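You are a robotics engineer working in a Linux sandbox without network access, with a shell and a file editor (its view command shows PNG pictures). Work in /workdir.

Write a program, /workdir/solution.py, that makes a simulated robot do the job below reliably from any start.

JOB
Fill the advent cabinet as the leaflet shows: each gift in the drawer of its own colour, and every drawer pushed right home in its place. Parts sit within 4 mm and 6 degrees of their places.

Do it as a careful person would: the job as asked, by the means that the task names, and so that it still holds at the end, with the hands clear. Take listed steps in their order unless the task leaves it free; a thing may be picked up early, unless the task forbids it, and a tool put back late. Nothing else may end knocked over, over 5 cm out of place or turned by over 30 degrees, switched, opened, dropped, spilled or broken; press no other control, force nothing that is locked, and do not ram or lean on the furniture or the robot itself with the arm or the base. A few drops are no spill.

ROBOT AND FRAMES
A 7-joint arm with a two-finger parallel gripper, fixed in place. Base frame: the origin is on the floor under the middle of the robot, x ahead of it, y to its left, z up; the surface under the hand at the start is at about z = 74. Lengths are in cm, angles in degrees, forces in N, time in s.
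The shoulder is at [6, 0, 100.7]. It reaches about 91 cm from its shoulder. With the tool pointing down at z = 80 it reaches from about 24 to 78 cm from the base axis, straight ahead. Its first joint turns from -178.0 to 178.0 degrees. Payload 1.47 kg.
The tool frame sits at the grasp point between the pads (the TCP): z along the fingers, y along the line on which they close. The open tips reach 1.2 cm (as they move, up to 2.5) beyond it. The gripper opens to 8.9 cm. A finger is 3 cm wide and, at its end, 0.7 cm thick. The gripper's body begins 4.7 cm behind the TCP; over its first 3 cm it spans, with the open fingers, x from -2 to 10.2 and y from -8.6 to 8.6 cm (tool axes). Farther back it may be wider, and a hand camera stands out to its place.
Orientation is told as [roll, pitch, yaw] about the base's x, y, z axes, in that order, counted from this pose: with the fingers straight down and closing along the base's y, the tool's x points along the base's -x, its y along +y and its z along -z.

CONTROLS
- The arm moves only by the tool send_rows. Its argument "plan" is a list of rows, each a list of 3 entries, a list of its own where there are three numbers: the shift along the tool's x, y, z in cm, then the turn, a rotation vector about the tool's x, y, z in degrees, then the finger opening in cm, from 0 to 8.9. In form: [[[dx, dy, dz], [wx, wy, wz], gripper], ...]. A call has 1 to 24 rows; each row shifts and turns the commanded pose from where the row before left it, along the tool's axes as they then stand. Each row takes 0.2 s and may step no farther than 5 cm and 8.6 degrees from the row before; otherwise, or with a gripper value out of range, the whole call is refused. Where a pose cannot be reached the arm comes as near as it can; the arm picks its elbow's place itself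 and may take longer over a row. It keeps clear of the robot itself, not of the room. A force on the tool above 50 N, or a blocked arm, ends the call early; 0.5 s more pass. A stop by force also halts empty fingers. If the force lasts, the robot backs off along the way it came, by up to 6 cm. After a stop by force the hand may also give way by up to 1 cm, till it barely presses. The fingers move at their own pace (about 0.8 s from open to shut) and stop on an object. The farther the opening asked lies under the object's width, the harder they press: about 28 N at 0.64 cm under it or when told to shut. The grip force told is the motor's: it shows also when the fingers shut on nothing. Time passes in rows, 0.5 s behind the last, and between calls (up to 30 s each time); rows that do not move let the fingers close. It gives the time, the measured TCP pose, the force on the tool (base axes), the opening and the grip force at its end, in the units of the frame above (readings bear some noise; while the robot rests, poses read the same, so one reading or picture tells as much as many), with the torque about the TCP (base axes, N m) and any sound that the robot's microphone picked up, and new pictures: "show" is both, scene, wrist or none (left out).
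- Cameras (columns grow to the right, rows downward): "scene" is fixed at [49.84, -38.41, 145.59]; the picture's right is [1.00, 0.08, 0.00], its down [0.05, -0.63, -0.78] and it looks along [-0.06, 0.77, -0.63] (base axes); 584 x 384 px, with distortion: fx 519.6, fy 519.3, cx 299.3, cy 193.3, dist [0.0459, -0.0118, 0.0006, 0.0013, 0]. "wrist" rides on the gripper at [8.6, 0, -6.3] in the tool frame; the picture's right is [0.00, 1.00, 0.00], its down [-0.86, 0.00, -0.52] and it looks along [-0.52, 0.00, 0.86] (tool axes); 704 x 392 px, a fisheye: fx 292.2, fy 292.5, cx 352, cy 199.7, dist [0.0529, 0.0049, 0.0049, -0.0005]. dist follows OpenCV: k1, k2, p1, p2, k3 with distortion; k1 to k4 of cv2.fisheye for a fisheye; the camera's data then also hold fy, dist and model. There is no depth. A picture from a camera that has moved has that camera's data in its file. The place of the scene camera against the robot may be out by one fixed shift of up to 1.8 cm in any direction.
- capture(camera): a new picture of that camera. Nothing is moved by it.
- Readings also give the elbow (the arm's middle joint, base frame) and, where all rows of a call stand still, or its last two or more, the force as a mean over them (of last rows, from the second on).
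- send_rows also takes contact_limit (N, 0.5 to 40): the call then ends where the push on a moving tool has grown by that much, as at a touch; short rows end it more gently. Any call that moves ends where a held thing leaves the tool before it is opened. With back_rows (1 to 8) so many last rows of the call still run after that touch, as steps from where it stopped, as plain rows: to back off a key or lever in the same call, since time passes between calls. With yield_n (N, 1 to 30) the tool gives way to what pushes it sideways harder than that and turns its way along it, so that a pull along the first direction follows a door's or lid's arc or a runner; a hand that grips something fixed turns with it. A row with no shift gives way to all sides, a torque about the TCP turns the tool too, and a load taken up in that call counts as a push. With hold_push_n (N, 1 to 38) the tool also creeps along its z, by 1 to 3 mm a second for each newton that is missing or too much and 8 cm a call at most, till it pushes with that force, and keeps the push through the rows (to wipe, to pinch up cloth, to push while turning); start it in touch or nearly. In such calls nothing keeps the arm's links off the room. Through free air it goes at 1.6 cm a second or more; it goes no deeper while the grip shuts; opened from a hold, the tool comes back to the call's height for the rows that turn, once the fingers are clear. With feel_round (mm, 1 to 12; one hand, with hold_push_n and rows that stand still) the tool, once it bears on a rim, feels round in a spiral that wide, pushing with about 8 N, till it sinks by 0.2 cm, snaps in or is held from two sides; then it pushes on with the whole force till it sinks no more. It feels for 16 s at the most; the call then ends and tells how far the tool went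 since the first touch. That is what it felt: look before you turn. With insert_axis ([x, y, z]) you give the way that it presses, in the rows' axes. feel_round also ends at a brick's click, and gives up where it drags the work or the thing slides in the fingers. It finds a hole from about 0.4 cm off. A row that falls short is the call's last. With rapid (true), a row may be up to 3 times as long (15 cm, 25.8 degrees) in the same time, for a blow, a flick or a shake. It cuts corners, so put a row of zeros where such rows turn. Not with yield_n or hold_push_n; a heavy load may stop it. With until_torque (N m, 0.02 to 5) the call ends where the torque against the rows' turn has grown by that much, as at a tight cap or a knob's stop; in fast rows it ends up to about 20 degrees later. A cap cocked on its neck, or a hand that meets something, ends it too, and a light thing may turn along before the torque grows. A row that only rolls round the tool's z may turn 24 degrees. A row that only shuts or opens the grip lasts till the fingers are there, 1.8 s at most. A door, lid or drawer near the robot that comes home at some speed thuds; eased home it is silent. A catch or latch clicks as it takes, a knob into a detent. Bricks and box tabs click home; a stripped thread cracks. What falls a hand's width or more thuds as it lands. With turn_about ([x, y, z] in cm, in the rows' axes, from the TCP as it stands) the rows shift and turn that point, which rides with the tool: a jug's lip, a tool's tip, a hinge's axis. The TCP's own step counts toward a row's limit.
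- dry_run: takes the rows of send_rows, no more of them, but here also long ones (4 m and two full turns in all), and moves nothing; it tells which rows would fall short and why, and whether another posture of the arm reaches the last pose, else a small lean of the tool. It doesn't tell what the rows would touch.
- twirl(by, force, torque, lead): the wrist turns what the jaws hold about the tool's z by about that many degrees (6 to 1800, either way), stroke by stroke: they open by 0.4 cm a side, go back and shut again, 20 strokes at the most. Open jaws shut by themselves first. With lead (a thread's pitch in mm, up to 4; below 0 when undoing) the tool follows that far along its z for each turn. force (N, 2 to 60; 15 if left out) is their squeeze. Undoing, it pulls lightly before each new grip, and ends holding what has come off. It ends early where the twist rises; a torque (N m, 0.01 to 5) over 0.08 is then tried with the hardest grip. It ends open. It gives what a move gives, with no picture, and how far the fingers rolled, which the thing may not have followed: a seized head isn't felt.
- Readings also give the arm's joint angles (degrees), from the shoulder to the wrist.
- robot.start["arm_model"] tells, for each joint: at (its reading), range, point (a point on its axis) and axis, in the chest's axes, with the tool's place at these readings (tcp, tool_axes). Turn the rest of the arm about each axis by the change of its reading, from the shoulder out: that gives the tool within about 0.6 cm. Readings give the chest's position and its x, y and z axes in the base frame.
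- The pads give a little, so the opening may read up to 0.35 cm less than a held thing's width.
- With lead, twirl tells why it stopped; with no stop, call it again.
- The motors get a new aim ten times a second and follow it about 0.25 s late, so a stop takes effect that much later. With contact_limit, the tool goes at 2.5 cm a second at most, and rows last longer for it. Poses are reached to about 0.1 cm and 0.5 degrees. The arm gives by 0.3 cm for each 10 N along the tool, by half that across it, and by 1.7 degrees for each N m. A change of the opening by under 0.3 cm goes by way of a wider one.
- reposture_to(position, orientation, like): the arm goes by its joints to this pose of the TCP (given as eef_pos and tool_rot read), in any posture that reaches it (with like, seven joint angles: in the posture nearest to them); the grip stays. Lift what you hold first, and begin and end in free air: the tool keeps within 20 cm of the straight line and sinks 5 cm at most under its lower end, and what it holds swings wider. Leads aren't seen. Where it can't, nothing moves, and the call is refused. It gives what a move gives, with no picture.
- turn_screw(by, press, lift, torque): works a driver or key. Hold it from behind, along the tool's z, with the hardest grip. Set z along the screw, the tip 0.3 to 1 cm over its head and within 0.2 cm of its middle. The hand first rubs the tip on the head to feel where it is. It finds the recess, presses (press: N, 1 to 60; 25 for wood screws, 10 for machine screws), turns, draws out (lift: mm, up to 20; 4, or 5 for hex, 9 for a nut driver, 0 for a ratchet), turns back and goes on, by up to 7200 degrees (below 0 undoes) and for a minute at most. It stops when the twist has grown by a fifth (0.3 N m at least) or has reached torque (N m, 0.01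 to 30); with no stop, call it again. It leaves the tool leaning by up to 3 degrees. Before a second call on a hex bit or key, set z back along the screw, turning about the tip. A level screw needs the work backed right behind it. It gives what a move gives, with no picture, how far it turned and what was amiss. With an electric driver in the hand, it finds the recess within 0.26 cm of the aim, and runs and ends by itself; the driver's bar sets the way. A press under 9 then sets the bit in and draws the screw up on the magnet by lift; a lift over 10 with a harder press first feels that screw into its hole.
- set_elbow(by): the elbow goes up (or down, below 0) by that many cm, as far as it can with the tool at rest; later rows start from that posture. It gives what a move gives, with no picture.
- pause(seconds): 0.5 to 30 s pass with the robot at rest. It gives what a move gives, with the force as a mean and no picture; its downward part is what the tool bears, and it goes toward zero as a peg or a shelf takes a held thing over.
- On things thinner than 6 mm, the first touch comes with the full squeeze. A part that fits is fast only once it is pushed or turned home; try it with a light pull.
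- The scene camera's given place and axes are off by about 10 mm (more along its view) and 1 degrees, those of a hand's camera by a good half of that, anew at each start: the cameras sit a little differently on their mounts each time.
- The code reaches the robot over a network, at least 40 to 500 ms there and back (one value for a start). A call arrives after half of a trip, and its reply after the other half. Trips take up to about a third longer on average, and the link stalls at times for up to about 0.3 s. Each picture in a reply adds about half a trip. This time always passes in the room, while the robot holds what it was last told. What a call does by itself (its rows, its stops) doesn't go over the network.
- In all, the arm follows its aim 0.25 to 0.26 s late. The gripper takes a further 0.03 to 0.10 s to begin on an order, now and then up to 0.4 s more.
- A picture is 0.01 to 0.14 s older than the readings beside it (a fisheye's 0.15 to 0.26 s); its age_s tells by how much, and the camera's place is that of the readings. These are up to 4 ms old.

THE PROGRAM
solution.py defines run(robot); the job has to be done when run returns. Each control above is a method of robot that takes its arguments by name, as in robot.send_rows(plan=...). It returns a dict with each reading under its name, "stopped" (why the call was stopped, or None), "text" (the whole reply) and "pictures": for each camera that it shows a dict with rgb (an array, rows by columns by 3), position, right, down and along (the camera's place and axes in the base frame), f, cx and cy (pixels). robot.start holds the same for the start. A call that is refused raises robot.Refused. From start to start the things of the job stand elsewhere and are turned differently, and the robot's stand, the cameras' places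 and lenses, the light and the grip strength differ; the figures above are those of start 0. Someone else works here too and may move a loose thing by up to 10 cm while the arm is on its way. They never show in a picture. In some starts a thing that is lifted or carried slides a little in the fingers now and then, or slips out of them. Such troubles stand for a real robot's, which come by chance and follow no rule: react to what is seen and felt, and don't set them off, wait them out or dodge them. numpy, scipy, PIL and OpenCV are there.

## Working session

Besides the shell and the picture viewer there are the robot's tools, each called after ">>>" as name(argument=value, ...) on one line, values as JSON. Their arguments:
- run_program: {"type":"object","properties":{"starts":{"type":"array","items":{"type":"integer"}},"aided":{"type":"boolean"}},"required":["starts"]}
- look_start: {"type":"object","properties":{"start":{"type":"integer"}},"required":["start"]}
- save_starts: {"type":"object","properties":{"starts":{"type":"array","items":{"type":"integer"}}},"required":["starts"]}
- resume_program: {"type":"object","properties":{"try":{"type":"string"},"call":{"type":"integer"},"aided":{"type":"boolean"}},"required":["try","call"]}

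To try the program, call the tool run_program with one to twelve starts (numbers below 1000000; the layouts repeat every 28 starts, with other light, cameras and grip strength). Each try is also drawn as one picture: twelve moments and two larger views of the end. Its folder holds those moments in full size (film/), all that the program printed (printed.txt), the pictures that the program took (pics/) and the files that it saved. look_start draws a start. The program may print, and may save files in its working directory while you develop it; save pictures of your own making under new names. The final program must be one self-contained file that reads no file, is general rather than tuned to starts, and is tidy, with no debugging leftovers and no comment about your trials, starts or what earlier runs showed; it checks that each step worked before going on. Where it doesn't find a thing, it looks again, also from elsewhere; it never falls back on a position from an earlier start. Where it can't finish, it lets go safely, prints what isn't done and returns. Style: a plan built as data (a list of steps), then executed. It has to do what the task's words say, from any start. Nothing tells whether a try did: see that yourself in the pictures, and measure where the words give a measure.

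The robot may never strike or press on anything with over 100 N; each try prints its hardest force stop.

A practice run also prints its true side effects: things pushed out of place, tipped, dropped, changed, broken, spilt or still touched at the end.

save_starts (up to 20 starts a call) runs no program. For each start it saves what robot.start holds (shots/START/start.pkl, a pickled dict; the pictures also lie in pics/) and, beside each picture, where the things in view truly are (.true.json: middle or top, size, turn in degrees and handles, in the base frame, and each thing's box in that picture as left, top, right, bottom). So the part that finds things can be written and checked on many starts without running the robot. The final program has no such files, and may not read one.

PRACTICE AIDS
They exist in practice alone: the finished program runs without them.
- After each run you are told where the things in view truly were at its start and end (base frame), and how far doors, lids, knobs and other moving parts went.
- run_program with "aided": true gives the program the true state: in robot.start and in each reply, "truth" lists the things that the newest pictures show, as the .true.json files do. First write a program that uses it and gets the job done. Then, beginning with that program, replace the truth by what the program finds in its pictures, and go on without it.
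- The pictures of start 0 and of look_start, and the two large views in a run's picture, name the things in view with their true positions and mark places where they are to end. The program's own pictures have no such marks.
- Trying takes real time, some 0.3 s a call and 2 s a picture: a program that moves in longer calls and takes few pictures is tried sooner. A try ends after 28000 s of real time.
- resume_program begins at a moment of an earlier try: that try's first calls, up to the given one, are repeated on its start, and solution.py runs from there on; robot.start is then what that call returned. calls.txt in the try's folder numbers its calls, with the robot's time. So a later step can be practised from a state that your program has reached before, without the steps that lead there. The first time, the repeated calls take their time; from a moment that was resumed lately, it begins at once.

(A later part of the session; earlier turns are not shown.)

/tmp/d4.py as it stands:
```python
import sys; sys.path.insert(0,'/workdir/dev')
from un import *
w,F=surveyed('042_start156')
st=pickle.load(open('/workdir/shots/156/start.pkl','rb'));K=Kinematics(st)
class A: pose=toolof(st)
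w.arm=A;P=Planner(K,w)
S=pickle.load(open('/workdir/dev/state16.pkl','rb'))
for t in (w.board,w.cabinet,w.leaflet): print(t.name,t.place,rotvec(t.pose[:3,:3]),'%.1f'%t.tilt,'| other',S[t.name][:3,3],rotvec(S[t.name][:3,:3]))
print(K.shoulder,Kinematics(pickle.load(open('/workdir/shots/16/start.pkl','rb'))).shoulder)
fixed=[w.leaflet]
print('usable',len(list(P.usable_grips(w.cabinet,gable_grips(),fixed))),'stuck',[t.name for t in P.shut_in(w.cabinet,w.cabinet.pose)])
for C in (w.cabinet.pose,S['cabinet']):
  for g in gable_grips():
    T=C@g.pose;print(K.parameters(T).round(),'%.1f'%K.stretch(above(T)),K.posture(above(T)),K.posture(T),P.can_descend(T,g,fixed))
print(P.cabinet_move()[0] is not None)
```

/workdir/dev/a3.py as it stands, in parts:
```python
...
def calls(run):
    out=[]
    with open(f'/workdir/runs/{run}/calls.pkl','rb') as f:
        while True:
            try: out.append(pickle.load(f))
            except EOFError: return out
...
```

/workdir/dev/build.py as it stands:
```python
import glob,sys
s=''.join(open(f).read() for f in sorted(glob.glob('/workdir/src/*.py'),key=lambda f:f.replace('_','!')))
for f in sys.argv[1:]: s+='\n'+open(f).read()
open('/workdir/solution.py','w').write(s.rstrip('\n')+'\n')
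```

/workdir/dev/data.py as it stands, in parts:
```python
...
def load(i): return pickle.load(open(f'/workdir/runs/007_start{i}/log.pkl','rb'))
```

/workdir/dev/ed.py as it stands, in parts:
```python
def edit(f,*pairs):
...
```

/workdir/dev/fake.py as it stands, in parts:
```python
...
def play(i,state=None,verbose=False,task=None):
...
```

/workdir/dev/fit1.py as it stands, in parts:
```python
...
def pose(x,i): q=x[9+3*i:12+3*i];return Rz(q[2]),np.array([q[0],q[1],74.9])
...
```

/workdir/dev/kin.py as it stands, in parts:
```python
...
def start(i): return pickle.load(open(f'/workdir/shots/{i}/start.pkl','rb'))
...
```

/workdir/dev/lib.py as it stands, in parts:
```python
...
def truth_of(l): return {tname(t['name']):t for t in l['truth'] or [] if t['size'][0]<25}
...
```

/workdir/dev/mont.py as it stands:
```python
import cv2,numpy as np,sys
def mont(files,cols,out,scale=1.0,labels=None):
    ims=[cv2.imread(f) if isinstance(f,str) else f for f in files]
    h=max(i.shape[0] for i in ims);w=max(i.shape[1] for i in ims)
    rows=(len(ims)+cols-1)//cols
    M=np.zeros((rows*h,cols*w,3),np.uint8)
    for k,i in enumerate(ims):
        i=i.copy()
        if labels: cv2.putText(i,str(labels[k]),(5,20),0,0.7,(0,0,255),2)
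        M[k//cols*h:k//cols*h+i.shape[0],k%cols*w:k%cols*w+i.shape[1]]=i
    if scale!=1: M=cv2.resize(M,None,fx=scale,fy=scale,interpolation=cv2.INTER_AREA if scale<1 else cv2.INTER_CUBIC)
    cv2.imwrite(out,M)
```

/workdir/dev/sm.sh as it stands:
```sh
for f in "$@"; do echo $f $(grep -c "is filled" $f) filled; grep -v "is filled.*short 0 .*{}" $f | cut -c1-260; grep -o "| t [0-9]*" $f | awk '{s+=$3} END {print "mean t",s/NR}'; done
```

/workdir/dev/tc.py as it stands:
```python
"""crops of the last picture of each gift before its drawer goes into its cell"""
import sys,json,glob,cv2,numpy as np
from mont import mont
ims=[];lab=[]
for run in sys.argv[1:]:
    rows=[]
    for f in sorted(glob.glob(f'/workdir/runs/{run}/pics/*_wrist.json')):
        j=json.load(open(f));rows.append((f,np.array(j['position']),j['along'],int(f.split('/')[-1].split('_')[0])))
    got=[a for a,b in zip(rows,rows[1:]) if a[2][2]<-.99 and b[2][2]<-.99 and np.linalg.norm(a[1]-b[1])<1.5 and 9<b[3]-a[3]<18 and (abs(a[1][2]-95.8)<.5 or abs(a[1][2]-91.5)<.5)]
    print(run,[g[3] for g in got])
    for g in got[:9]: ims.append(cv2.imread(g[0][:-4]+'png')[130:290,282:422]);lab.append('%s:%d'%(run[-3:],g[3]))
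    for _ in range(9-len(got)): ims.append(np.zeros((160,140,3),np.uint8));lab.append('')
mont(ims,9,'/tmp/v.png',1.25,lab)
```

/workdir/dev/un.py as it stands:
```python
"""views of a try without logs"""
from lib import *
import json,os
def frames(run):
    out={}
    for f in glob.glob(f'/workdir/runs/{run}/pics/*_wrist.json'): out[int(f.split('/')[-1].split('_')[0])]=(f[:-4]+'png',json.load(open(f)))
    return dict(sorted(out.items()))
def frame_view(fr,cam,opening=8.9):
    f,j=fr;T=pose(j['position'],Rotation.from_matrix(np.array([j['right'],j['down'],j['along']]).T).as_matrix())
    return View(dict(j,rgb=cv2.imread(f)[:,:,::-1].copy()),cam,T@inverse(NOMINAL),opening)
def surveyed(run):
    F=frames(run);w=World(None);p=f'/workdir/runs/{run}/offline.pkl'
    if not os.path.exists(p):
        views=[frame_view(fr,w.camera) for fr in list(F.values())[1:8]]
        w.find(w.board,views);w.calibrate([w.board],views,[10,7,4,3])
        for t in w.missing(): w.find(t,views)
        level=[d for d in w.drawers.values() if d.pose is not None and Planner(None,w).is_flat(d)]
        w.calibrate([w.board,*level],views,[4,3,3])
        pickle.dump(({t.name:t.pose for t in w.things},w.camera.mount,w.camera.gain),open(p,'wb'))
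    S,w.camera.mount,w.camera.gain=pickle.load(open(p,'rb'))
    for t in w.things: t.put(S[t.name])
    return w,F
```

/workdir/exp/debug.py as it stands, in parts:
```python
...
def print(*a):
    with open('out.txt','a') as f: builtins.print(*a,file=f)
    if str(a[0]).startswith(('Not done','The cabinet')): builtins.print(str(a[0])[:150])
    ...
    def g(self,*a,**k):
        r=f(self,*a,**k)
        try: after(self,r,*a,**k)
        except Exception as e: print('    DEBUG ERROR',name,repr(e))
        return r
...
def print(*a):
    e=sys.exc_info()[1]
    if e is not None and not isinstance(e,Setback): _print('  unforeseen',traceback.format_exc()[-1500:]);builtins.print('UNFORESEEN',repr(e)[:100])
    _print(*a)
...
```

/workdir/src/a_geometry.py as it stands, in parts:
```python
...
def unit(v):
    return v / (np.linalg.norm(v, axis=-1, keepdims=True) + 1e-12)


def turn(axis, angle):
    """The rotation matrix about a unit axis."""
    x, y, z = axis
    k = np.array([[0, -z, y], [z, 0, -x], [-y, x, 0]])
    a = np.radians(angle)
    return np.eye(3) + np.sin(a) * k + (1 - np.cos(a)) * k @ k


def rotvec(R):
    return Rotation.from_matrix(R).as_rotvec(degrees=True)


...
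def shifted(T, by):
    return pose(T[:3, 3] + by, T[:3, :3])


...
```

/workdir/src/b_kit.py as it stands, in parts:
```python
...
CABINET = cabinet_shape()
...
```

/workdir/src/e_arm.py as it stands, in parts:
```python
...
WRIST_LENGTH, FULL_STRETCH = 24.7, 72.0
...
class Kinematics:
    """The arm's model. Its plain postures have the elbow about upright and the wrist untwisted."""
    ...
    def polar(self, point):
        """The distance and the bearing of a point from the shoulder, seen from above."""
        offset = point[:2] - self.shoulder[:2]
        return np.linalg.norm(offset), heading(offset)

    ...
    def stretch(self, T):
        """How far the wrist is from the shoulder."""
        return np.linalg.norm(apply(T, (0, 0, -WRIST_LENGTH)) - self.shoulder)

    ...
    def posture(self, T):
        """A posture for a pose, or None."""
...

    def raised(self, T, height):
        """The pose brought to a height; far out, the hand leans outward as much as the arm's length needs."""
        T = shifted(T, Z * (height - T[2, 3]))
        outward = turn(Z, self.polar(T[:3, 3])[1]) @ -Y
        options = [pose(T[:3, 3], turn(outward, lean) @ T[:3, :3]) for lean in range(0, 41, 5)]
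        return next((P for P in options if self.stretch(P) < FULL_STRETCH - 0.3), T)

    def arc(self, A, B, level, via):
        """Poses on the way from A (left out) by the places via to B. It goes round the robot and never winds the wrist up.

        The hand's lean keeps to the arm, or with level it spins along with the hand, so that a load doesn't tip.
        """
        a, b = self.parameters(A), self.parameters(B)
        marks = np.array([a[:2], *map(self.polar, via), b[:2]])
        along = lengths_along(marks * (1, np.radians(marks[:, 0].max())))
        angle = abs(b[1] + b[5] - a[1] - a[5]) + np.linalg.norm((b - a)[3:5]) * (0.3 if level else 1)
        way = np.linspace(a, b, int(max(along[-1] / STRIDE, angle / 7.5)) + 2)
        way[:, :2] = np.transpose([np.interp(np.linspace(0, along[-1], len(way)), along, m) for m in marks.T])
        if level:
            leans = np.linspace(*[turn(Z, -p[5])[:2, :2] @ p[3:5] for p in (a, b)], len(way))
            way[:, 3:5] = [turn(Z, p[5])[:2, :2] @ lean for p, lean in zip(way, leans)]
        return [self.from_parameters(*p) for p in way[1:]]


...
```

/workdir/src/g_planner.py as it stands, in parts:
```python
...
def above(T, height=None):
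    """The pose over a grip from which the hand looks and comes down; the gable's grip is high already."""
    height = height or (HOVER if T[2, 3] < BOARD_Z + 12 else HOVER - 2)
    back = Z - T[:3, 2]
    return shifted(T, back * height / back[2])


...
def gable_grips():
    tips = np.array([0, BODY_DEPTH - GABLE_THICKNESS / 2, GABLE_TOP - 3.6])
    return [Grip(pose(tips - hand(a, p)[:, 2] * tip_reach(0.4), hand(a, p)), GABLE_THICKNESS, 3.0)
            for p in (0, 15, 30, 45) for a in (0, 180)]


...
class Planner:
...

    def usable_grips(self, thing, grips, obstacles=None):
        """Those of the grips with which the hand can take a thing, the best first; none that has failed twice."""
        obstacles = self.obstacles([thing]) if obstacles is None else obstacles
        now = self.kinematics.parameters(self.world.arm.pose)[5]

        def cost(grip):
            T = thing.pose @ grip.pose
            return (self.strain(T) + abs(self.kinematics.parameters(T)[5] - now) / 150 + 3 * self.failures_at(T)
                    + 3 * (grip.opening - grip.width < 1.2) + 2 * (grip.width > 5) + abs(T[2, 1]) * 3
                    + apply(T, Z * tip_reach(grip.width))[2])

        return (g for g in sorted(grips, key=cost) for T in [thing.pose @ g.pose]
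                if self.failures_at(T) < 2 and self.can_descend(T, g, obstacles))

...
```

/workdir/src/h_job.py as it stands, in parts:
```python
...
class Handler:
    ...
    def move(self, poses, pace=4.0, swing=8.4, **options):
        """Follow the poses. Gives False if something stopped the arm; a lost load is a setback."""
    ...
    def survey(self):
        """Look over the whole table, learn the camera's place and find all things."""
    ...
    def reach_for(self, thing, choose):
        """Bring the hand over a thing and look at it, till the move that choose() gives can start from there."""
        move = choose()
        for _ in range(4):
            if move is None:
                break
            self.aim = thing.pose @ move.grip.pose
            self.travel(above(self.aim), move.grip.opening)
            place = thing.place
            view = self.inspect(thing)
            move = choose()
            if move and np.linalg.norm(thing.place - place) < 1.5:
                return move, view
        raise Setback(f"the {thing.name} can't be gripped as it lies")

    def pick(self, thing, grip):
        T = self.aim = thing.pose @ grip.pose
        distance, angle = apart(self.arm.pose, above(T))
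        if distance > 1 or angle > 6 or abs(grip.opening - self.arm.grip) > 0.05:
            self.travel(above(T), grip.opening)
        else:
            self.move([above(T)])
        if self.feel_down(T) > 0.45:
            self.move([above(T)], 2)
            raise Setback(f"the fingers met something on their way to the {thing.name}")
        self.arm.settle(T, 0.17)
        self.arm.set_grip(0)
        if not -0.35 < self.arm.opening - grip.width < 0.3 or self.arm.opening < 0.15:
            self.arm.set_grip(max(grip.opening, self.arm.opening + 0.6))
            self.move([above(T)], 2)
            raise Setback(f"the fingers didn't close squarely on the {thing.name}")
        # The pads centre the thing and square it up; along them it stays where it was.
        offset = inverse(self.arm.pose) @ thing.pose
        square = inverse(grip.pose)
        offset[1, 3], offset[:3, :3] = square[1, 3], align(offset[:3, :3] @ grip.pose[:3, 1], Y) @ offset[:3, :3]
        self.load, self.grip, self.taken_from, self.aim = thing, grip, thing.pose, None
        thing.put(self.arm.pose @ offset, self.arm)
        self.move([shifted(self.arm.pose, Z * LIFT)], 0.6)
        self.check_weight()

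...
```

```bash
cd /workdir/dev; cat a3.py | head -30; cat > /tmp/d6.py <<'EOF'
import sys; sys.path.insert(0,'/workdir/dev')
from a3 import *
n=0;J=[]
for d in sorted(glob.glob('/workdir/runs/0[2-4]*/calls.pkl')):
    run=d.split('/')[-2]
    try: C=calls(run)
    except Exception: continue
    if len(C)<100 or not C[5].get('truth'): continue
    n+=1;last={}
    for i,r in enumerate(C):
        for k,t in truth_of(r).items():
            p=np.array(t['centre'])
            if k in last and last[k][0]==i-1 and np.linalg.norm(p-last[k][1])>2.5 and min(np.linalg.norm(np.array(c['eef_pos'])-q) for c,q in ((r,p),(C[i-1],last[k][1])))>(12 if 'cab' in k else 6.5):
                J.append((k.split()[-1],run,i,round(np.hypot(last[k][1][0]-6,last[k][1][1])),round(np.hypot(p[0]-6,p[1]))))
            last[k]=(i,p)
print(n,Counter(j[0] for j in J));print([j for j in J if j[0]=='cabinet']);print([(j[0][0],j[2],j[3],j[4]) for j in J])
EOF
OMP_NUM_THREADS=1 timeout 500 python /tmp/d6.py | cut -c1-1500
```

```text
from lib import *
def calls(run):
    out=[]
    with open(f'/workdir/runs/{run}/calls.pkl','rb') as f:
        while True:
            try: out.append(pickle.load(f))
            except EOFError: return out
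if __name__=='__main__':
    C=calls(sys.argv[1]);K=Kinematics(pickle.load(open('/workdir/shots/2/start.pkl','rb')))
    a,b=int(sys.argv[2]),int(sys.argv[3]);st=int(sys.argv[4]) if len(sys.argv)>4 else 1
    for i in range(a,b,st):
        c=C[i];print(i,'%.1f'%c['t'],K.parameters(toolof(c)).round(1),np.round(c['joint angles']).astype(int),'el',np.round(c['elbow']).astype(int),c['opening'],np.array(c['wrist_force']),(c['stopped'] or '')[:30])
74 Counter({'gift': 49, 'drawer': 38, 'cabinet': 6})
[('cabinet', '028_start21', 189, 56, 61), ('cabinet', '028_start21', 190, 61, 56), ('cabinet', '028_start5', 158, 65, 69), ('cabinet', '028_start5', 159, 69, 65), ('cabinet', '028_start7', 109, 54, 58), ('cabinet', '028_start7', 110, 58, 54)]
[('g', 401, 53, 60), ('d', 112, 42, 43), ('g', 212, 44, 42), ('g', 130, 42, 44), ('g', 130, 51, 51), ('g', 130, 49, 44), ('d', 130, 60, 66), ('g', 131, 44, 42), ('g', 131, 51, 51), ('g', 131, 44, 49), ('d', 131, 66, 60), ('c', 189, 56, 61), ('d', 189, 48, 50), ('g', 189, 61, 56), ('g', 189, 45, 43), ('g', 189, 42, 52), ('d', 189, 42, 43), ('c', 190, 61, 56), ('d', 190, 50, 48), ('g', 190, 56, 61), ('g', 190, 43, 45), ('g', 190, 52, 42), ('d', 190, 43, 42), ('c', 158, 65, 69), ('d', 158, 47, 66), ('g', 158, 56, 66), ('g', 158, 55, 55), ('g', 158, 51, 58), ('g', 158, 51, 68), ('c', 159, 69, 65), ('d', 159, 66, 47), ('g', 159, 66, 56), ('g', 159, 55, 55), ('g', 159, 58, 51), ('g', 159, 68, 51), ('c', 109, 54, 58), ('g', 109, 48, 46), ('g', 109, 42, 28), ('d', 109, 63, 54), ('c', 110, 58, 54), ('g', 110, 46, 48), ('g', 110, 28, 42), ('d', 110, 54, 63), ('g', 133, 48, 51), ('d', 86, 42, 51), ('d', 315, 76, 83), ('d', 32, 57, 52), ('g', 59, 57, 56), ('d', 369, 64, 75), ('g', 369, 65, 76), ('d', 369, 62, 72), ('g', 369, 63, 73), ('d', 369, 60, 70),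 ('d', 369, 59, 68), ('g', 369, 60, 69), ('g', 407, 37, 43), ('d', 436, 45, 40), ('g', 322, 48, 50), ('d', 28, 65, 57), ('d', 28, 56, 47), ('d', 509, 75, 63), ('g', 509, 76, 64), ('d', 509, 72, 62), ('g', 509, 73, 62), ('d', 509, 70, 60), ('g', 509, 71, 61), ('d', 509, 68, 59), ('g', 509, 69, 60), ('d', 509, 75, 63), ('g', 509, 76, 64), ('d', 509, 72, 62), ('g', 509, 73, 62), ('d', 509, 70, 60), ('g', 509, 71, 61), ('g', 115, 43, 43), ('d'
```

```bash
cd /workdir/dev; cat > /tmp/e1.py <<'EOF'
import sys; sys.path.insert(0,'/workdir/dev')
from ed import edit
edit('e_arm.py',
('''    def raised(self, T, height):''','''    def arc(self'''),
'''    def leaning(self, T, angle):
        """The pose with the fingers tipped outward, which brings the wrist nearer."""
        return pose(T[:3, 3], turn(turn(Z, self.polar(T[:3, 3])[1]) @ -Y, angle) @ T[:3, :3])

    def raised(self, T, height):
        """The pose brought to a height; far out, the hand leans as much as the arm's length needs."""
        options = [self.leaning(shifted(T, Z * (height - T[2, 3])), angle) for angle in range(0, 41, 5)]
        return next((P for P in options if self.stretch(P) < FULL_STRETCH - 0.3), options[0])

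''')
edit('g_planner.py',
'''    def usable_grips(self, thing, grips, obstacles=None):
''','''    def gripping(self, thing, grip):
        """The hand's pose for a grip. To reach a far gable it leans a little; the cabinet follows as it is lifted."""
        T = thing.pose @ grip.pose
        is_far = thing.shape is CABINET and self.kinematics.stretch(above(T)) > FULL_STRETCH - 0.3
        return self.kinematics.leaning(T, 6) if is_far else T

    def usable_grips(self, thing, grips, obstacles=None):
''',
'''for T in [thing.pose @ g.pose]
''','''for T in [self.gripping(thing, g)]
''')
edit('h_job.py',
'''            self.aim = thing.pose @ move.grip.pose
''','''            self.aim = self.planner.gripping(thing, move.grip)
''',
'''        T = self.aim = thing.pose @ grip.pose
''','''        T = self.aim = self.planner.gripping(thing, grip)
''')
EOF
python /tmp/e1.py; OMP_NUM_THREADS=1 python /tmp/d4.py | grep usable; cat ../exp/debug.py > ../exp/cabonly.py; cat >> ../exp/cabonly.py <<'EOF'
_mp=make_plan
def make_plan(): return _mp()[:2]
EOF
cd ..; python dev/build.py exp/cabonly.py
```

```text
usable 6 stuck []
```

>>> run_program(starts=[156,44,16,128], aided=true)

```text
start 156: the program ran to its end; ended at 110 s after 47 calls; force stops 0; side effects: none; picture: runs/044_start156/film.png
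truly, at the start (base frame, cm): advent cabinet middle [28.7, 68.6, 83.0], turned 153.0 degrees; red drawer middle [9.1, 69.4, 76.7], turned 32.0 degrees; red ribbon reel middle [5.5, 41.4, 74.9], turned 179.0 degrees; green drawer middle [25.1, 33.6, 76.7], turned 97.0 degrees; green ink cube middle [-5.3, 50.2, 74.9], turned -148.0 degrees; yellow drawer middle [39.4, 34.4, 76.7], turned -118.0 degrees; yellow glitter pot middle [24.4, 44.1, 75.9], turned 87.0 degrees; blue drawer middle [-7.7, 61.4, 76.7], turned -36.0 degrees; blue tiny parcel middle [27.6, 52.7, 75.8], turned 67.0 degrees; pink drawer middle [32.0, 26.1, 76.7], turned -45.0 degrees; pink ink cube middle [52.7, 35.4, 74.9], turned 117.0 degrees; teal drawer middle [1.6, 78.3, 76.5], turned -23.0 degrees; teal glitter pot middle [11.5, 43.1, 75.9], turned -78.0 degrees; orange drawer middle [11.8, 55.8, 76.7], turned 47.0 degrees; orange tiny parcel middle [-2.5, 57.3, 75.8], turned -43.0 degrees; purple drawer middle [33.1, 41.2, 76.7], turned -22.0 degrees
truly, at the end (base frame, cm): advent cabinet middle [22.7, 58.5, 83.5], turned -45.0 degrees; red drawer middle [9.1, 69.4, 76.7], turned 32.0 degrees; red ribbon reel middle [5.5, 41.4, 74.9], turned 179.0 degrees; green drawer middle [25.1, 33.6, 76.7], turned 97.0 degrees; green ink cube middle [-5.3, 50.2, 74.9], turned -148.0 degrees; yellow drawer middle [39.4, 34.4, 76.7], turned -118.0 degrees; yellow glitter pot middle [24.4, 44.1, 75.9], turned 87.0 degrees; blue drawer middle [-7.7, 61.4, 76.7], turned -36.0 degrees; blue tiny parcel middle [41.2, 42.7, 75.8], turned -40.0 degrees; pink drawer middle [32.0, 26.1, 76.7], turned -45.0 degrees; pink ink cube middle [52.7, 35.4, 74.9], turned 117.0 degrees; teal drawer middle [1.6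, 78.3, 76.5], turned -23.0 degrees; teal glitter pot middle [11.5, 43.1, 75.9], turned -78.0 degrees; orange drawer middle [11.8, 55.8, 76.7], turned 47.0 degrees; orange tiny parcel middle [-2.5, 57.3, 75.8], turned -43.0 degrees; purple drawer middle [33.1, 41.2, 76.7], turned -22.0 degrees
The cabinet is filled.

start 44: the program ran to its end; ended at 125 s after 50 calls; force stops 0; side effects: none; picture: runs/044_start44/film.png
truly, at the start (base frame, cm): advent cabinet middle [28.7, 68.6, 83.0], turned 153.0 degrees; red drawer middle [9.1, 69.4, 76.7], turned 32.0 degrees; red ribbon reel middle [5.5, 41.4, 74.9], turned 179.0 degrees; green drawer middle [25.1, 33.6, 76.7], turned 97.0 degrees; green ink cube middle [-5.3, 50.2, 74.9], turned -148.0 degrees; yellow drawer middle [39.4, 34.4, 76.7], turned -118.0 degrees; yellow glitter pot middle [24.4, 44.1, 75.9], turned 87.0 degrees; blue drawer middle [-7.7, 61.4, 76.7], turned -36.0 degrees; blue tiny parcel middle [27.6, 52.7, 75.8], turned 67.0 degrees; pink drawer middle [32.0, 26.1, 76.7], turned -45.0 degrees; pink ink cube middle [52.7, 35.4, 74.9], turned 117.0 degrees; teal drawer middle [1.6, 78.3, 76.5], turned -23.0 degrees; teal glitter pot middle [11.5, 43.1, 75.9], turned -78.0 degrees; orange drawer middle [11.8, 55.8, 76.7], turned 47.0 degrees; orange tiny parcel middle [-2.5, 57.3, 75.8], turned -43.0 degrees; purple drawer middle [33.1, 41.2, 76.7], turned -22.0 degrees
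truly, at the end (base frame, cm): advent cabinet middle [22.9, 58.6, 83.5], turned -45.0 degrees; red drawer middle [9.1, 69.4, 76.7], turned 32.0 degrees; red ribbon reel middle [5.5, 41.4, 74.9], turned 179.0 degrees; green drawer middle [25.1, 33.6, 76.7], turned 97.0 degrees; green ink cube middle [-5.3, 50.2, 74.9], turned -148.0 degrees; yellow drawer middle [39.4, 34.4, 76.7], turned -118.0 degrees; yellow glitter pot middle [24.4, 44.1, 75.9], turned 87.0 degrees; blue drawer middle [-7.7, 61.4, 76.7], turned -36.0 degrees; blue tiny parcel middle [41.0, 42.8, 75.8], turned -40.0 degrees; pink drawer middle [32.0, 26.1, 76.7], turned -45.0 degrees; pink ink cube middle [52.7, 35.4, 74.9], turned 117.0 degrees; teal drawer middle [1.6, 78.3, 76.5], turned -23.0 degrees; teal glitter pot middle [11.5, 43.1, 75.9], turned -78.0 degrees; orange drawer middle [11.8, 55.8, 76.7], turned 47.0 degrees; orange tiny parcel middle [-2.5, 57.3, 75.8], turned -43.0 degrees; purple drawer middle [33.1, 41.2, 76.7], turned -22.0 degrees
The cabinet is filled.

start 16: the program ran to its end; ended at 126 s after 47 calls; force stops 0; side effects: none; picture: runs/044_start16/film.png
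truly, at the start (base frame, cm): advent cabinet middle [28.7, 68.6, 83.0], turned 153.0 degrees; red drawer middle [9.1, 69.4, 76.7], turned 32.0 degrees; red ribbon reel middle [5.5, 41.4, 74.9], turned 179.0 degrees; green drawer middle [25.1, 33.6, 76.7], turned 97.0 degrees; green ink cube middle [-5.3, 50.2, 74.9], turned -148.0 degrees; yellow drawer middle [39.4, 34.4, 76.7], turned -118.0 degrees; yellow glitter pot middle [24.4, 44.1, 75.9], turned 87.0 degrees; blue drawer middle [-7.7, 61.4, 76.7], turned -36.0 degrees; blue tiny parcel middle [27.6, 52.7, 75.8], turned 67.0 degrees; pink drawer middle [32.0, 26.1, 76.7], turned -45.0 degrees; pink ink cube middle [52.7, 35.4, 74.9], turned 117.0 degrees; teal drawer middle [1.6, 78.3, 76.5], turned -23.0 degrees; teal glitter pot middle [11.5, 43.1, 75.9], turned -78.0 degrees; orange drawer middle [11.8, 55.8, 76.7], turned 47.0 degrees; orange tiny parcel middle [-2.5, 57.3, 75.8], turned -43.0 degrees; purple drawer middle [33.1, 41.2, 76.7], turned -22.0 degrees
truly, at the end (base frame, cm): advent cabinet middle [23.0, 58.4, 83.5], turned -45.0 degrees; red drawer middle [9.1, 69.4, 76.7], turned 32.0 degrees; red ribbon reel middle [5.5, 41.4, 74.9], turned 179.0 degrees; green drawer middle [25.1, 33.6, 76.7], turned 97.0 degrees; green ink cube middle [-5.3, 50.2, 74.9], turned -148.0 degrees; yellow drawer middle [39.4, 34.4, 76.7], turned -118.0 degrees; yellow glitter pot middle [24.4, 44.1, 75.9], turned 87.0 degrees; blue drawer middle [-7.7, 61.4, 76.7], turned -36.0 degrees; blue tiny parcel middle [41.2, 42.8, 75.8], turned -40.0 degrees; pink drawer middle [32.0, 26.1, 76.7], turned -45.0 degrees; pink ink cube middle [52.7, 35.4, 74.9], turned 117.0 degrees; teal drawer middle [1.5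, 78.3, 76.5], turned -23.0 degrees; teal glitter pot middle [11.5, 43.1, 75.9], turned -78.0 degrees; orange drawer middle [11.8, 55.8, 76.7], turned 47.0 degrees; orange tiny parcel middle [-2.5, 57.3, 75.8], turned -43.0 degrees; purple drawer middle [33.1, 41.2, 76.7], turned -22.0 degrees
The cabinet is filled.

start 128: the program ran to its end; ended at 123 s after 49 calls; force stops 0; side effects: none; picture: runs/044_start128/film.png
truly, at the start (base frame, cm): advent cabinet middle [28.7, 68.6, 83.0], turned 153.0 degrees; red drawer middle [9.1, 69.4, 76.7], turned 32.0 degrees; red ribbon reel middle [5.5, 41.4, 74.9], turned 179.0 degrees; green drawer middle [25.1, 33.6, 76.7], turned 97.0 degrees; green ink cube middle [-5.3, 50.2, 74.9], turned -148.0 degrees; yellow drawer middle [39.4, 34.4, 76.7], turned -118.0 degrees; yellow glitter pot middle [24.4, 44.1, 75.9], turned 87.0 degrees; blue drawer middle [-7.7, 61.4, 76.7], turned -36.0 degrees; blue tiny parcel middle [27.6, 52.7, 75.8], turned 67.0 degrees; pink drawer middle [32.0, 26.1, 76.7], turned -45.0 degrees; pink ink cube middle [52.7, 35.4, 74.9], turned 117.0 degrees; teal drawer middle [1.6, 78.3, 76.5], turned -23.0 degrees; teal glitter pot middle [11.5, 43.1, 75.9], turned -78.0 degrees; orange drawer middle [11.8, 55.8, 76.7], turned 47.0 degrees; orange tiny parcel middle [-2.5, 57.3, 75.8], turned -43.0 degrees; purple drawer middle [33.1, 41.2, 76.7], turned -22.0 degrees
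truly, at the end (base frame, cm): advent cabinet middle [22.8, 58.4, 83.5], turned -45.0 degrees; red drawer middle [9.1, 69.4, 76.7], turned 32.0 degrees; red ribbon reel middle [5.5, 41.4, 74.9], turned 179.0 degrees; green drawer middle [25.1, 33.6, 76.7], turned 97.0 degrees; green ink cube middle [-5.3, 50.2, 74.9], turned -148.0 degrees; yellow drawer middle [39.4, 34.4, 76.7], turned -118.0 degrees; yellow glitter pot middle [24.4, 44.1, 75.9], turned 87.0 degrees; blue drawer middle [-7.7, 61.4, 76.7], turned -36.0 degrees; blue tiny parcel middle [41.2, 42.7, 75.8], turned -39.0 degrees; pink drawer middle [32.0, 26.1, 76.7], turned -45.0 degrees; pink ink cube middle [52.7, 35.4, 74.9], turned 117.0 degrees; teal drawer middle [1.6, 78.3, 76.5], turned -23.0 degrees; teal glitter pot middle [11.5, 43.1, 75.9], turned -78.0 degrees; orange drawer middle [11.8, 55.8, 76.7], turned 47.0 degrees; orange tiny parcel middle [-2.5, 57.3, 75.8], turned -43.0 degrees; purple drawer middle [33.1, 41.2, 76.7], turned -22.0 degrees
The cabinet is filled.
```

```bash
cd /workdir; python dev/build.py; for s in 156 44 16 128; do grep -E "cab|^  [a-z]|set down|out of" runs/044_start$s/out.txt | grep -v "stand the\|filled" | cut -c1-170; done; cd dev; cat > /tmp/d4.py <<'EOF'
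import sys; sys.path.insert(0,'/workdir/dev')
from un import *
K=Kinematics(pickle.load(open('/workdir/shots/156/start.pkl','rb')))
for s in (156,44,16,128):
    S,_=pickle.load(open(f'/workdir/runs/044_start{s}/survey.pkl','rb'));C=S['cabinet'][0]
    print(s,C[:3,3],rotvec(C[:3,:3]),np.round([K.stretch(above(C@g.pose)) for g in gable_grips()],2),[K.posture(above(C@g.pose)) is not None for g in gable_grips()][::2])
EOF
python /tmp/d4.py
```

```text
    [6 c15] cam [ 8.81  0.04 -7.22] [-25.16 -24.46  87.44] missing [] odd [('cabinet', 3), ('teal drawer', 12)]
    [8 c29] set down [41.06 42.82 75.81]
    [9 c31] cab [ 0.09 -0.02] 0.12 sup 0.88
    [9 c36] picked cabinet op 0.39 of 0.40 [ 70.  72.  92.   1.  -4. -99.]
    [9 c42] set down [20.11 55.53 74.9 ]
    [9 c43] t100  [('out of reach', 'row 1')] F [-0.3  0.   0.1] q [ 58.  34.  22.  73. -13.  76. -55.] see_cabinet
    [10 c46] cab [-0.27  0.12] -0.07 sup 0.89
    [2 c8] t17  [('out of reach', 'row 1')] F [ 0.1 -1.1 -0.6] q [ 58.  24.  29.  81. -14.  57.   8.] survey
    [6 c17] cam [ 8.81 -0.29 -6.47] [-23.92 -24.33  87.37] missing [] odd [('cabinet', 3), ('teal drawer', 12)]
    [8 c32] set down [41.11 42.8  75.81]
    [9 c34] cab [-0.01  0.11] 0.11 sup 0.91
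    [9 c40] picked cabinet op 0.37 of 0.40 [ 70.  72.  92.   1.  -4. -99.]
    [9 c46] set down [20.18 55.53 74.9 ]
    [10 c49] cab [-0.15  0.34] 0.60 sup 0.88
    [6 c16] cam [ 8.54  0.49 -5.8 ] [-23.83 -24.46  87.09] missing [] odd [('cabinet', 3), ('teal drawer', 12), ('red gift', 22)]
    [8 c30] set down [41.08 42.8  75.81]
    [9 c32] cab [0.16 0.01] 0.13 sup 0.89
    [9 c37] picked cabinet op 0.38 of 0.40 [ 70.  72.  92.   1.  -4. -99.]
    [9 c43] set down [20.14 55.53 74.9 ]
    [10 c46] cab [0.03 0.28] 0.21 sup 0.87
    [6 c16] cam [ 7.61  0.08 -5.85] [-25.15 -24.39  87.69] missing [] odd [('cabinet', 3), ('teal drawer', 12), ('red gift', 21)]
    [8 c31] set down [41.08 42.83 75.81]
    [9 c33] cab [ 0.03 -0.05] 0.10 sup 0.86
    [9 c38] picked cabinet op 0.43 of 0.40 [ 70.  72.  92.   1.  -4. -99.]
    [9 c44] set down [20.14 55.55 74.9 ]
    [9 c45] t113  [('out of reach', 'row 1')] F [-0.4  0.6  1.1] q [ 54.  34.  28.  74. -17.  76. -53.] see_cabinet
    [10 c48] cab [-0.15  0.15] 0.35 sup 0.86
156 [29.95 71.76 74.39] [  3.2    2.33 152.68] [73.89 73.89 72.89 75.14 72.2  76.54 71.87 78.01] [False, False, False, True]
44 [30.01 71.76 74.36] [  3.38   2.64 152.63] [74.08 74.08 73.08 75.32 72.38 76.7  72.03 78.15] [False, False, False, False]
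16 [30.   71.73 74.41] [  3.17   2.42 152.64] [73.94 73.94 72.93 75.18 72.24 76.58 71.9  78.04] [False, False, False, True]
128 [29.94 71.74 74.42] [  3.39   2.42 152.73] [73.94 73.94 72.95 75.17 72.27 76.56 71.94 78.01] [False, False, False, True]
```

```bash
cd /workdir/dev; cat > z7.py <<'EOF'
"""each layout with estimation errors: all things shifted out, in or round, plus noise"""
from fake import *
def noisy(seed):
    i,k=seed%28,seed//28;S=pickle.load(open(f'/workdir/dev/state{i}.pkl','rb'));rng=np.random.default_rng(seed)
    out,rot=[(.6,0),(-.6,0),(0,.8),(.5,.7),(-.5,.7),(0,0)][k%6]
    for n,T in S.items():
        p=T[:3,3]-[6,0,0];r=unit(p*[1,1,0])
        p=turn(Z,rot)@p+[6,0,0]+r*out+np.r_[rng.normal(0,.15,2),0]
        S[n]=pose(p,turn(Z,rot+rng.normal(0,2 if ' ' in n else .5))@T[:3,:3])
    return S
if __name__=='__main__':
    for s in eval(sys.argv[1]): print('seed',s,end=' ');play(s%28,noisy(s))
EOF
(OMP_NUM_THREADS=1 timeout 1700 python -u z7.py 'range(0,140,2)' > /tmp/f1.txt 2>&1 &) ; OMP_NUM_THREADS=1 timeout 1700 python -u z7.py 'range(1,140,2)' > /tmp/f2.txt 2>&1; sleep 45; bash sm.sh /tmp/f1.txt /tmp/f2.txt
```

```text
Still running in the background as job /tmp/bash_jobs.1000/925b2724a84a (pid 6196).
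```

```bash
cd /workdir/dev; python tc.py 042_start148 042_start149 042_start150 042_start151 042_start152 042_start153 | cut -c1-120
```

```text
042_start148 [110, 166, 259, 325, 398, 458, 527, 595]
042_start149 [95, 156, 201, 266, 339, 404, 466, 510]
042_start150 [83, 171, 275, 351, 400, 438, 509, 557]
042_start151 [110, 175, 240, 302, 367, 440, 482, 542]
042_start152 [154, 240, 309, 370, 451, 525, 598, 654]
042_start153 [134, 220, 286, 343, 409, 465, 528, 573]
```

View /tmp/v.png

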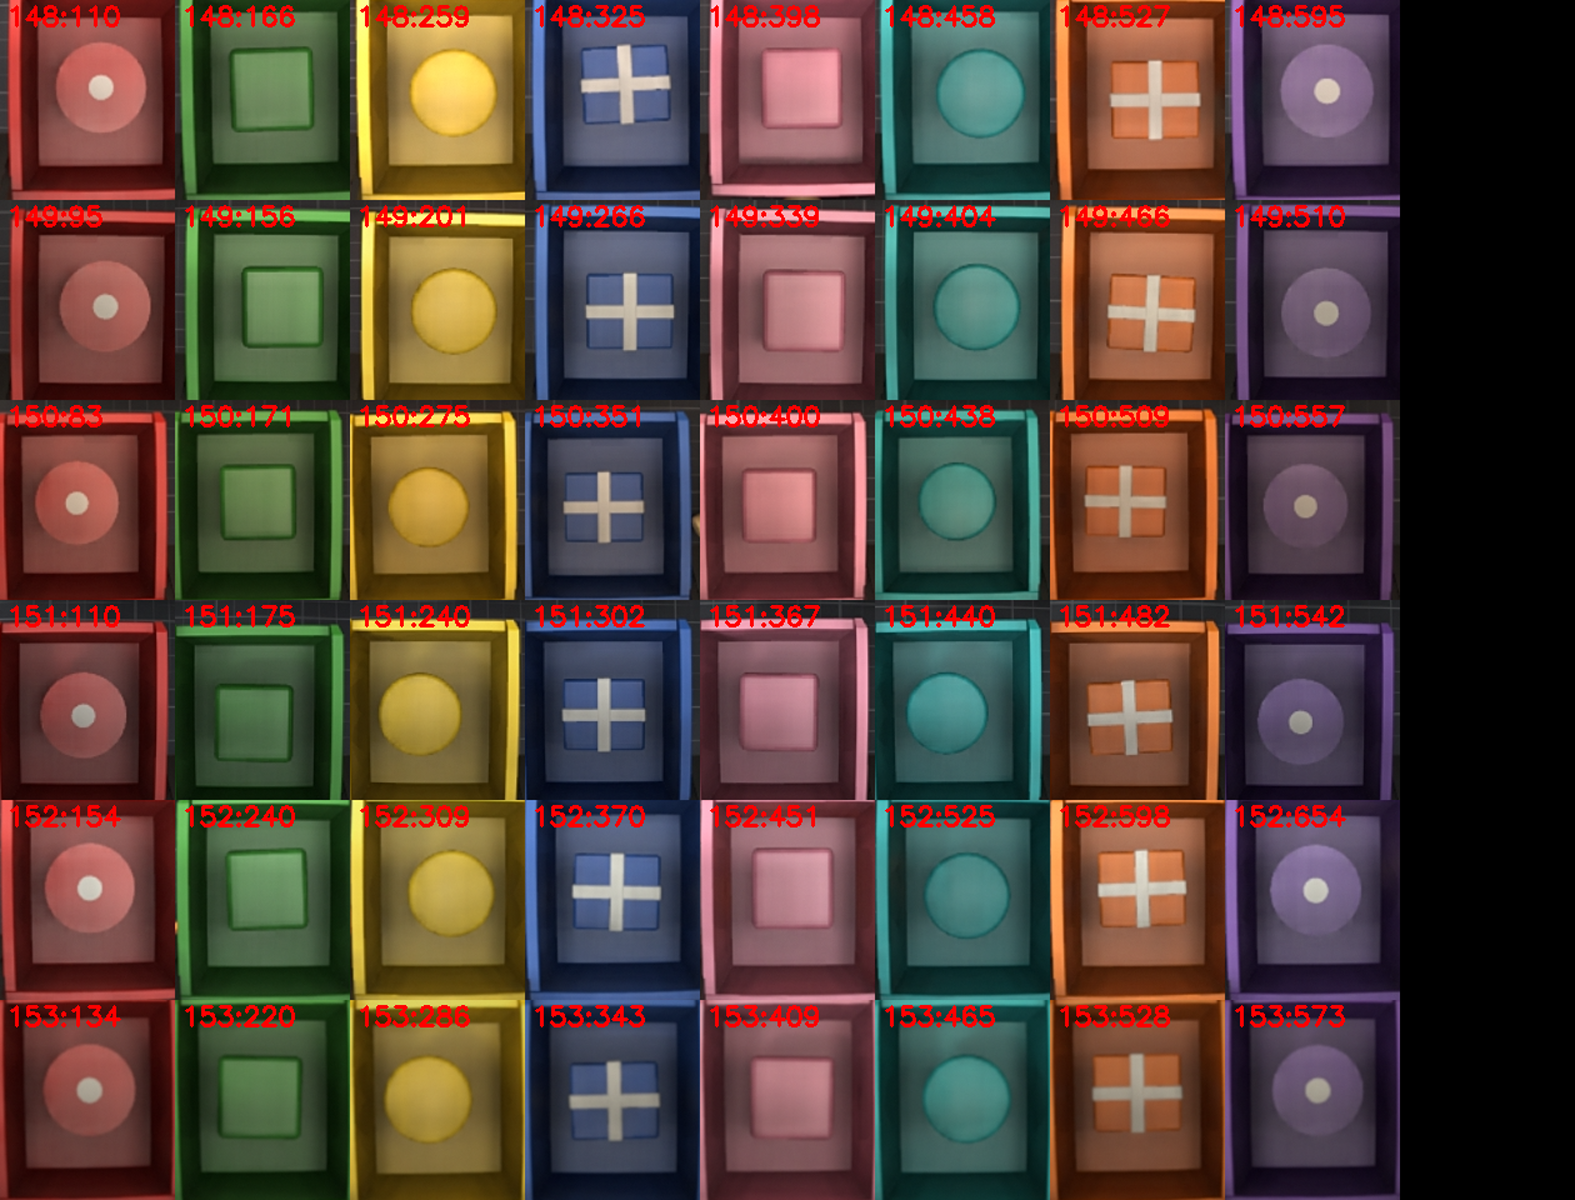

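```bash
cd /workdir/dev; python tc.py 042_start154 042_start155 042_start157 042_start158 042_start159 | cut -c1-120
```

```text
042_start154 [78, 171, 232, 335, 391, 453, 511, 583]
042_start155 [118, 184, 254, 303, 374, 437, 487, 555]
042_start157 [108, 168, 246, 304, 431, 482, 531, 580]
042_start158 [83, 163, 225, 280, 336, 398, 461, 527]
042_start159 [94, 173, 248, 323, 394, 468, 526, 594]
```

View /tmp/v.png

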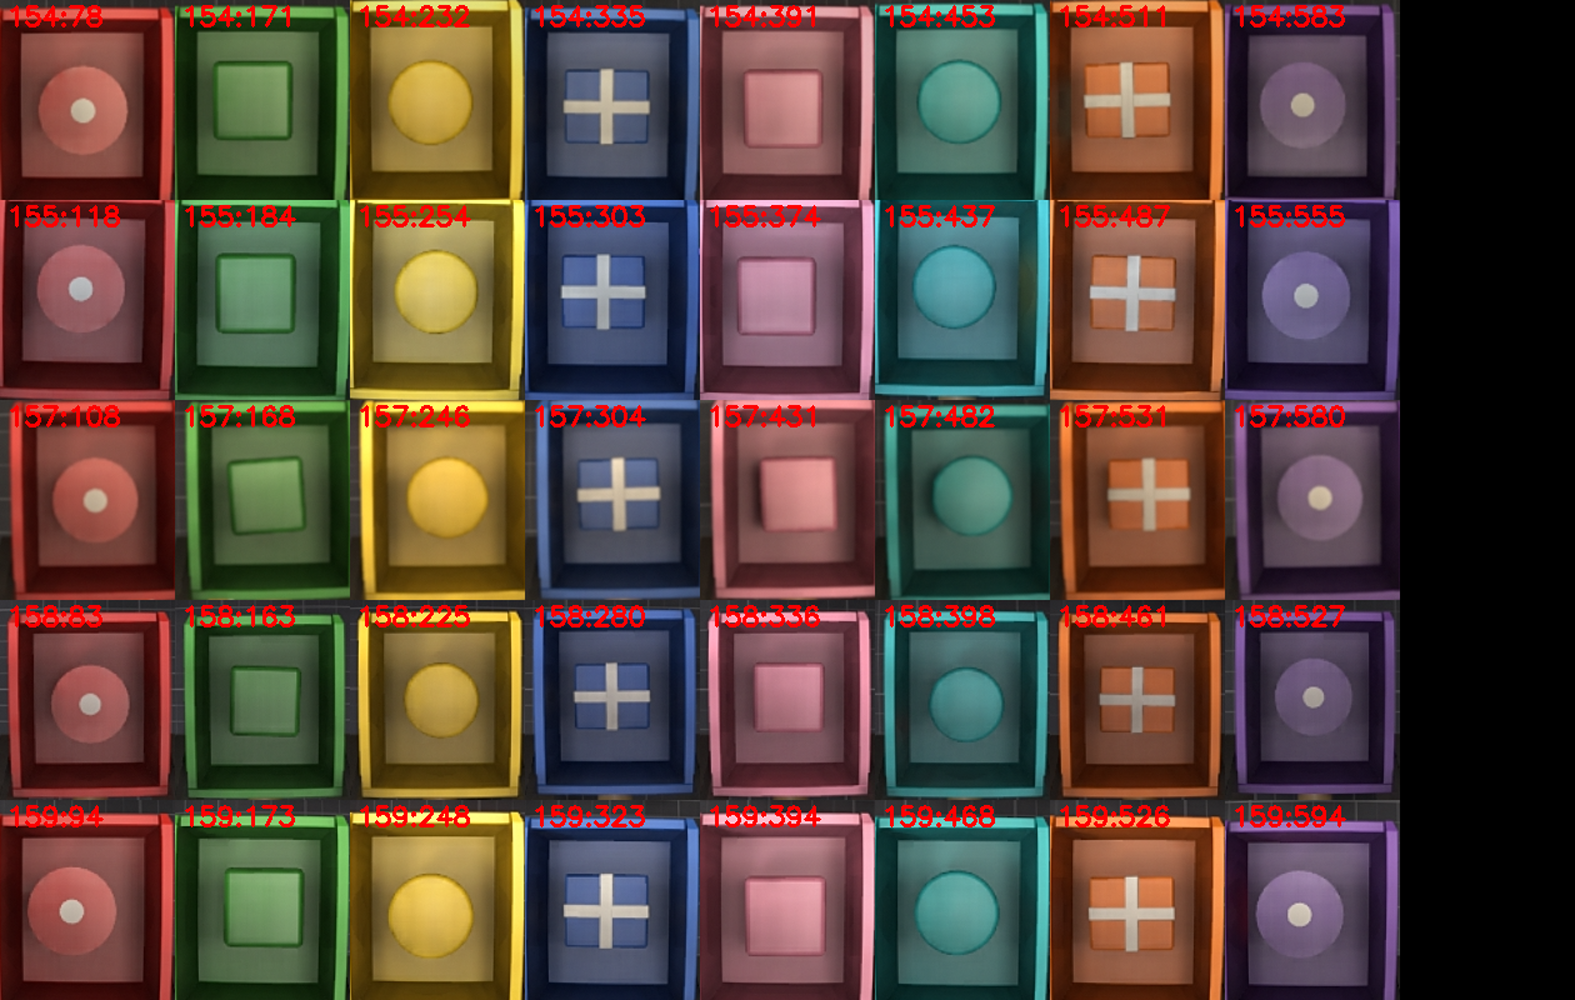

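```bash
cd /workdir/dev; for i in $(seq 50); do [ -f /tmp/bash_jobs.1000/925b2724a84a/rc ] && break; sleep 10; done; bash sm.sh /tmp/f1.txt /tmp/f2.txt
```

```text
/tmp/f1.txt 44 filled
seed 8       noway [71. 40. 92. -1. -4. 36.] -> [ 64.  36.  93.  -5.  -1. -82.] load cabinet post [37.72 36.31 -0.03 72.46 -5.09 70.74 85.03] touch [] ['carry', 'set_down', 'travel_to_one_of']
8 Not done: stand the cabinet on the board; put the red gift into its drawer; centre the red gift; slide the red drawer into its cell; push the red draw | t 159 calls 134 pics 115 rep 1 cpu 260 H [0, 0, 0, 0, 0] short 1 [array([70., 40., 98., -1., -4., 36.])] 
seed 64       noway [70. 41. 92. -1. -4. 36.] -> [ 64.  37.  93.  -5.  -1. -82.] load cabinet post [38.55 35.46 -0.03 73.83 -5.08 70.24 85.14] touch [] ['carry', 'set_down', 'travel_to_one_of']
8 Not done: stand the cabinet on the board; put the red gift into its drawer; centre the red gift; slide the red drawer into its cell; push the red draw | t 158 calls 133 pics 115 rep 1 cpu 254 H [0, 0, 0, 0, 0] short 0 [] extra 1 {'there is no free way': 108}
seed 68 12 The cabinet is filled. | t 990 calls 483 pics 87 rep 1 cpu 17 H [939, 214, 0, 0, 223] short 2 [array([ 41.,  33.,  83.,   4., -30.,   7.])] extra 14 {}
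seed 92       noway [70. 41. 92. -1. -4. 36.] -> [ 64.  37.  93.  -5.  -1. -82.] load cabinet post [38.5  35.93 -0.03 73.07 -5.07 70.53 85.12] touch [] ['carry', 'set_down', 'travel_to_one_of']
mean t 882.196
/tmp/f2.txt 68 filled
seed 3       noway [ 44.  81.  91. -17. -18. -43.] -> [ 40.  98.  84. -24. -17. 125.] load None post [106.29  -6.06  -0.29 150.41 -54.34  33.28 -71.15] touch [] ['carry', 'reach_for', 'reach_for']
3 The cabinet is filled. | t 974 calls 472 pics 87 rep 1 cpu 16 H [918, 170, 62, 0, 129] short 0 [] extra 13 {'there is no free way': 2}
seed 5 5 The cabinet is filled. | t 897 calls 435 pics 83 rep 1 cpu 11 H [901, 203, 8, 15, 205] short 1 [array([  69.,   55.,   96.,   -6.,    1., -100.])] extra 9 {}
seed 23 23 The cabinet is filled. | t 934 calls 442 pics 86 rep 1 cpu 23 H [921, 158, 120, 6, 279] short 0 [] extra 9 {'there is no spot for the cabinet': 1}
seed 35       noway [ 38.  20.  93.   0.   0. -73.] -> [ 33.  17.  85.  10. -28.  20.] load None post [ 25.71 -26.48  -2.96 173.    54.68   7.3  -67.54] touch [] ['look_into', 'reach_for', 'reach_for']
7 The cabinet is filled. | t 905 calls 426 pics 82 rep 1 cpu 15 H [839, 292, 34, 0, 221] short 0 [] extra 8 {'there is no free way': 2}
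seed 61 5 The cabinet is filled. | t 864 calls 421 pics 81 rep 1 cpu 11 H [851, 178, 8, 15, 196] short 1 [array([  69.,   59.,   96.,   -6.,    1., -102.])] extra 8 {}
seed 77       noway [39. 85. 93.  0.  0. 10.] -> [ 38.  93.  85. -30.  -1. -88.] load None post [107.52  -0.56  -0.36 140.61 -37.55  53.34 128.49] touch [] ['look_into', 'reach_for', 'reach_for']
21 Not done: stand the cabinet on the board; slide the red drawer into its cell; push the red drawer home; slide the green drawer into its cell; push the | t 570 calls 278 pics 80 rep 1 cpu 315 H [535, 45, 0, 0, 192] short 0 [] extra 3 {'there is no spot for t
seed 97 13 Not done: stand the cabinet on the board; slide the red drawer into its cell; push the red drawer home; put the green gift into its drawer; centre the | t 597 calls 287 pics 77 rep 1 cpu 59 H [577, 50, 0, 0, 121] short 0 [] extra 7 {'there is no spo
seed 117 5 The cabinet is filled. | t 853 calls 412 pics 80 rep 1 cpu 11 H [849, 180, 8, 15, 206] short 1 [array([  69.,   58.,   96.,   -6.,    1., -103.])] extra 7 {}
seed 119 7 The cabinet is filled. | t 921 calls 433 pics 82 rep 1 cpu 17 H [907, 236, 58, 0, 215] short 1 [array([ 41.,  64.,  83.,  -5., -30.,  -9.])] extra 9 {}
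mean t 887.943
```

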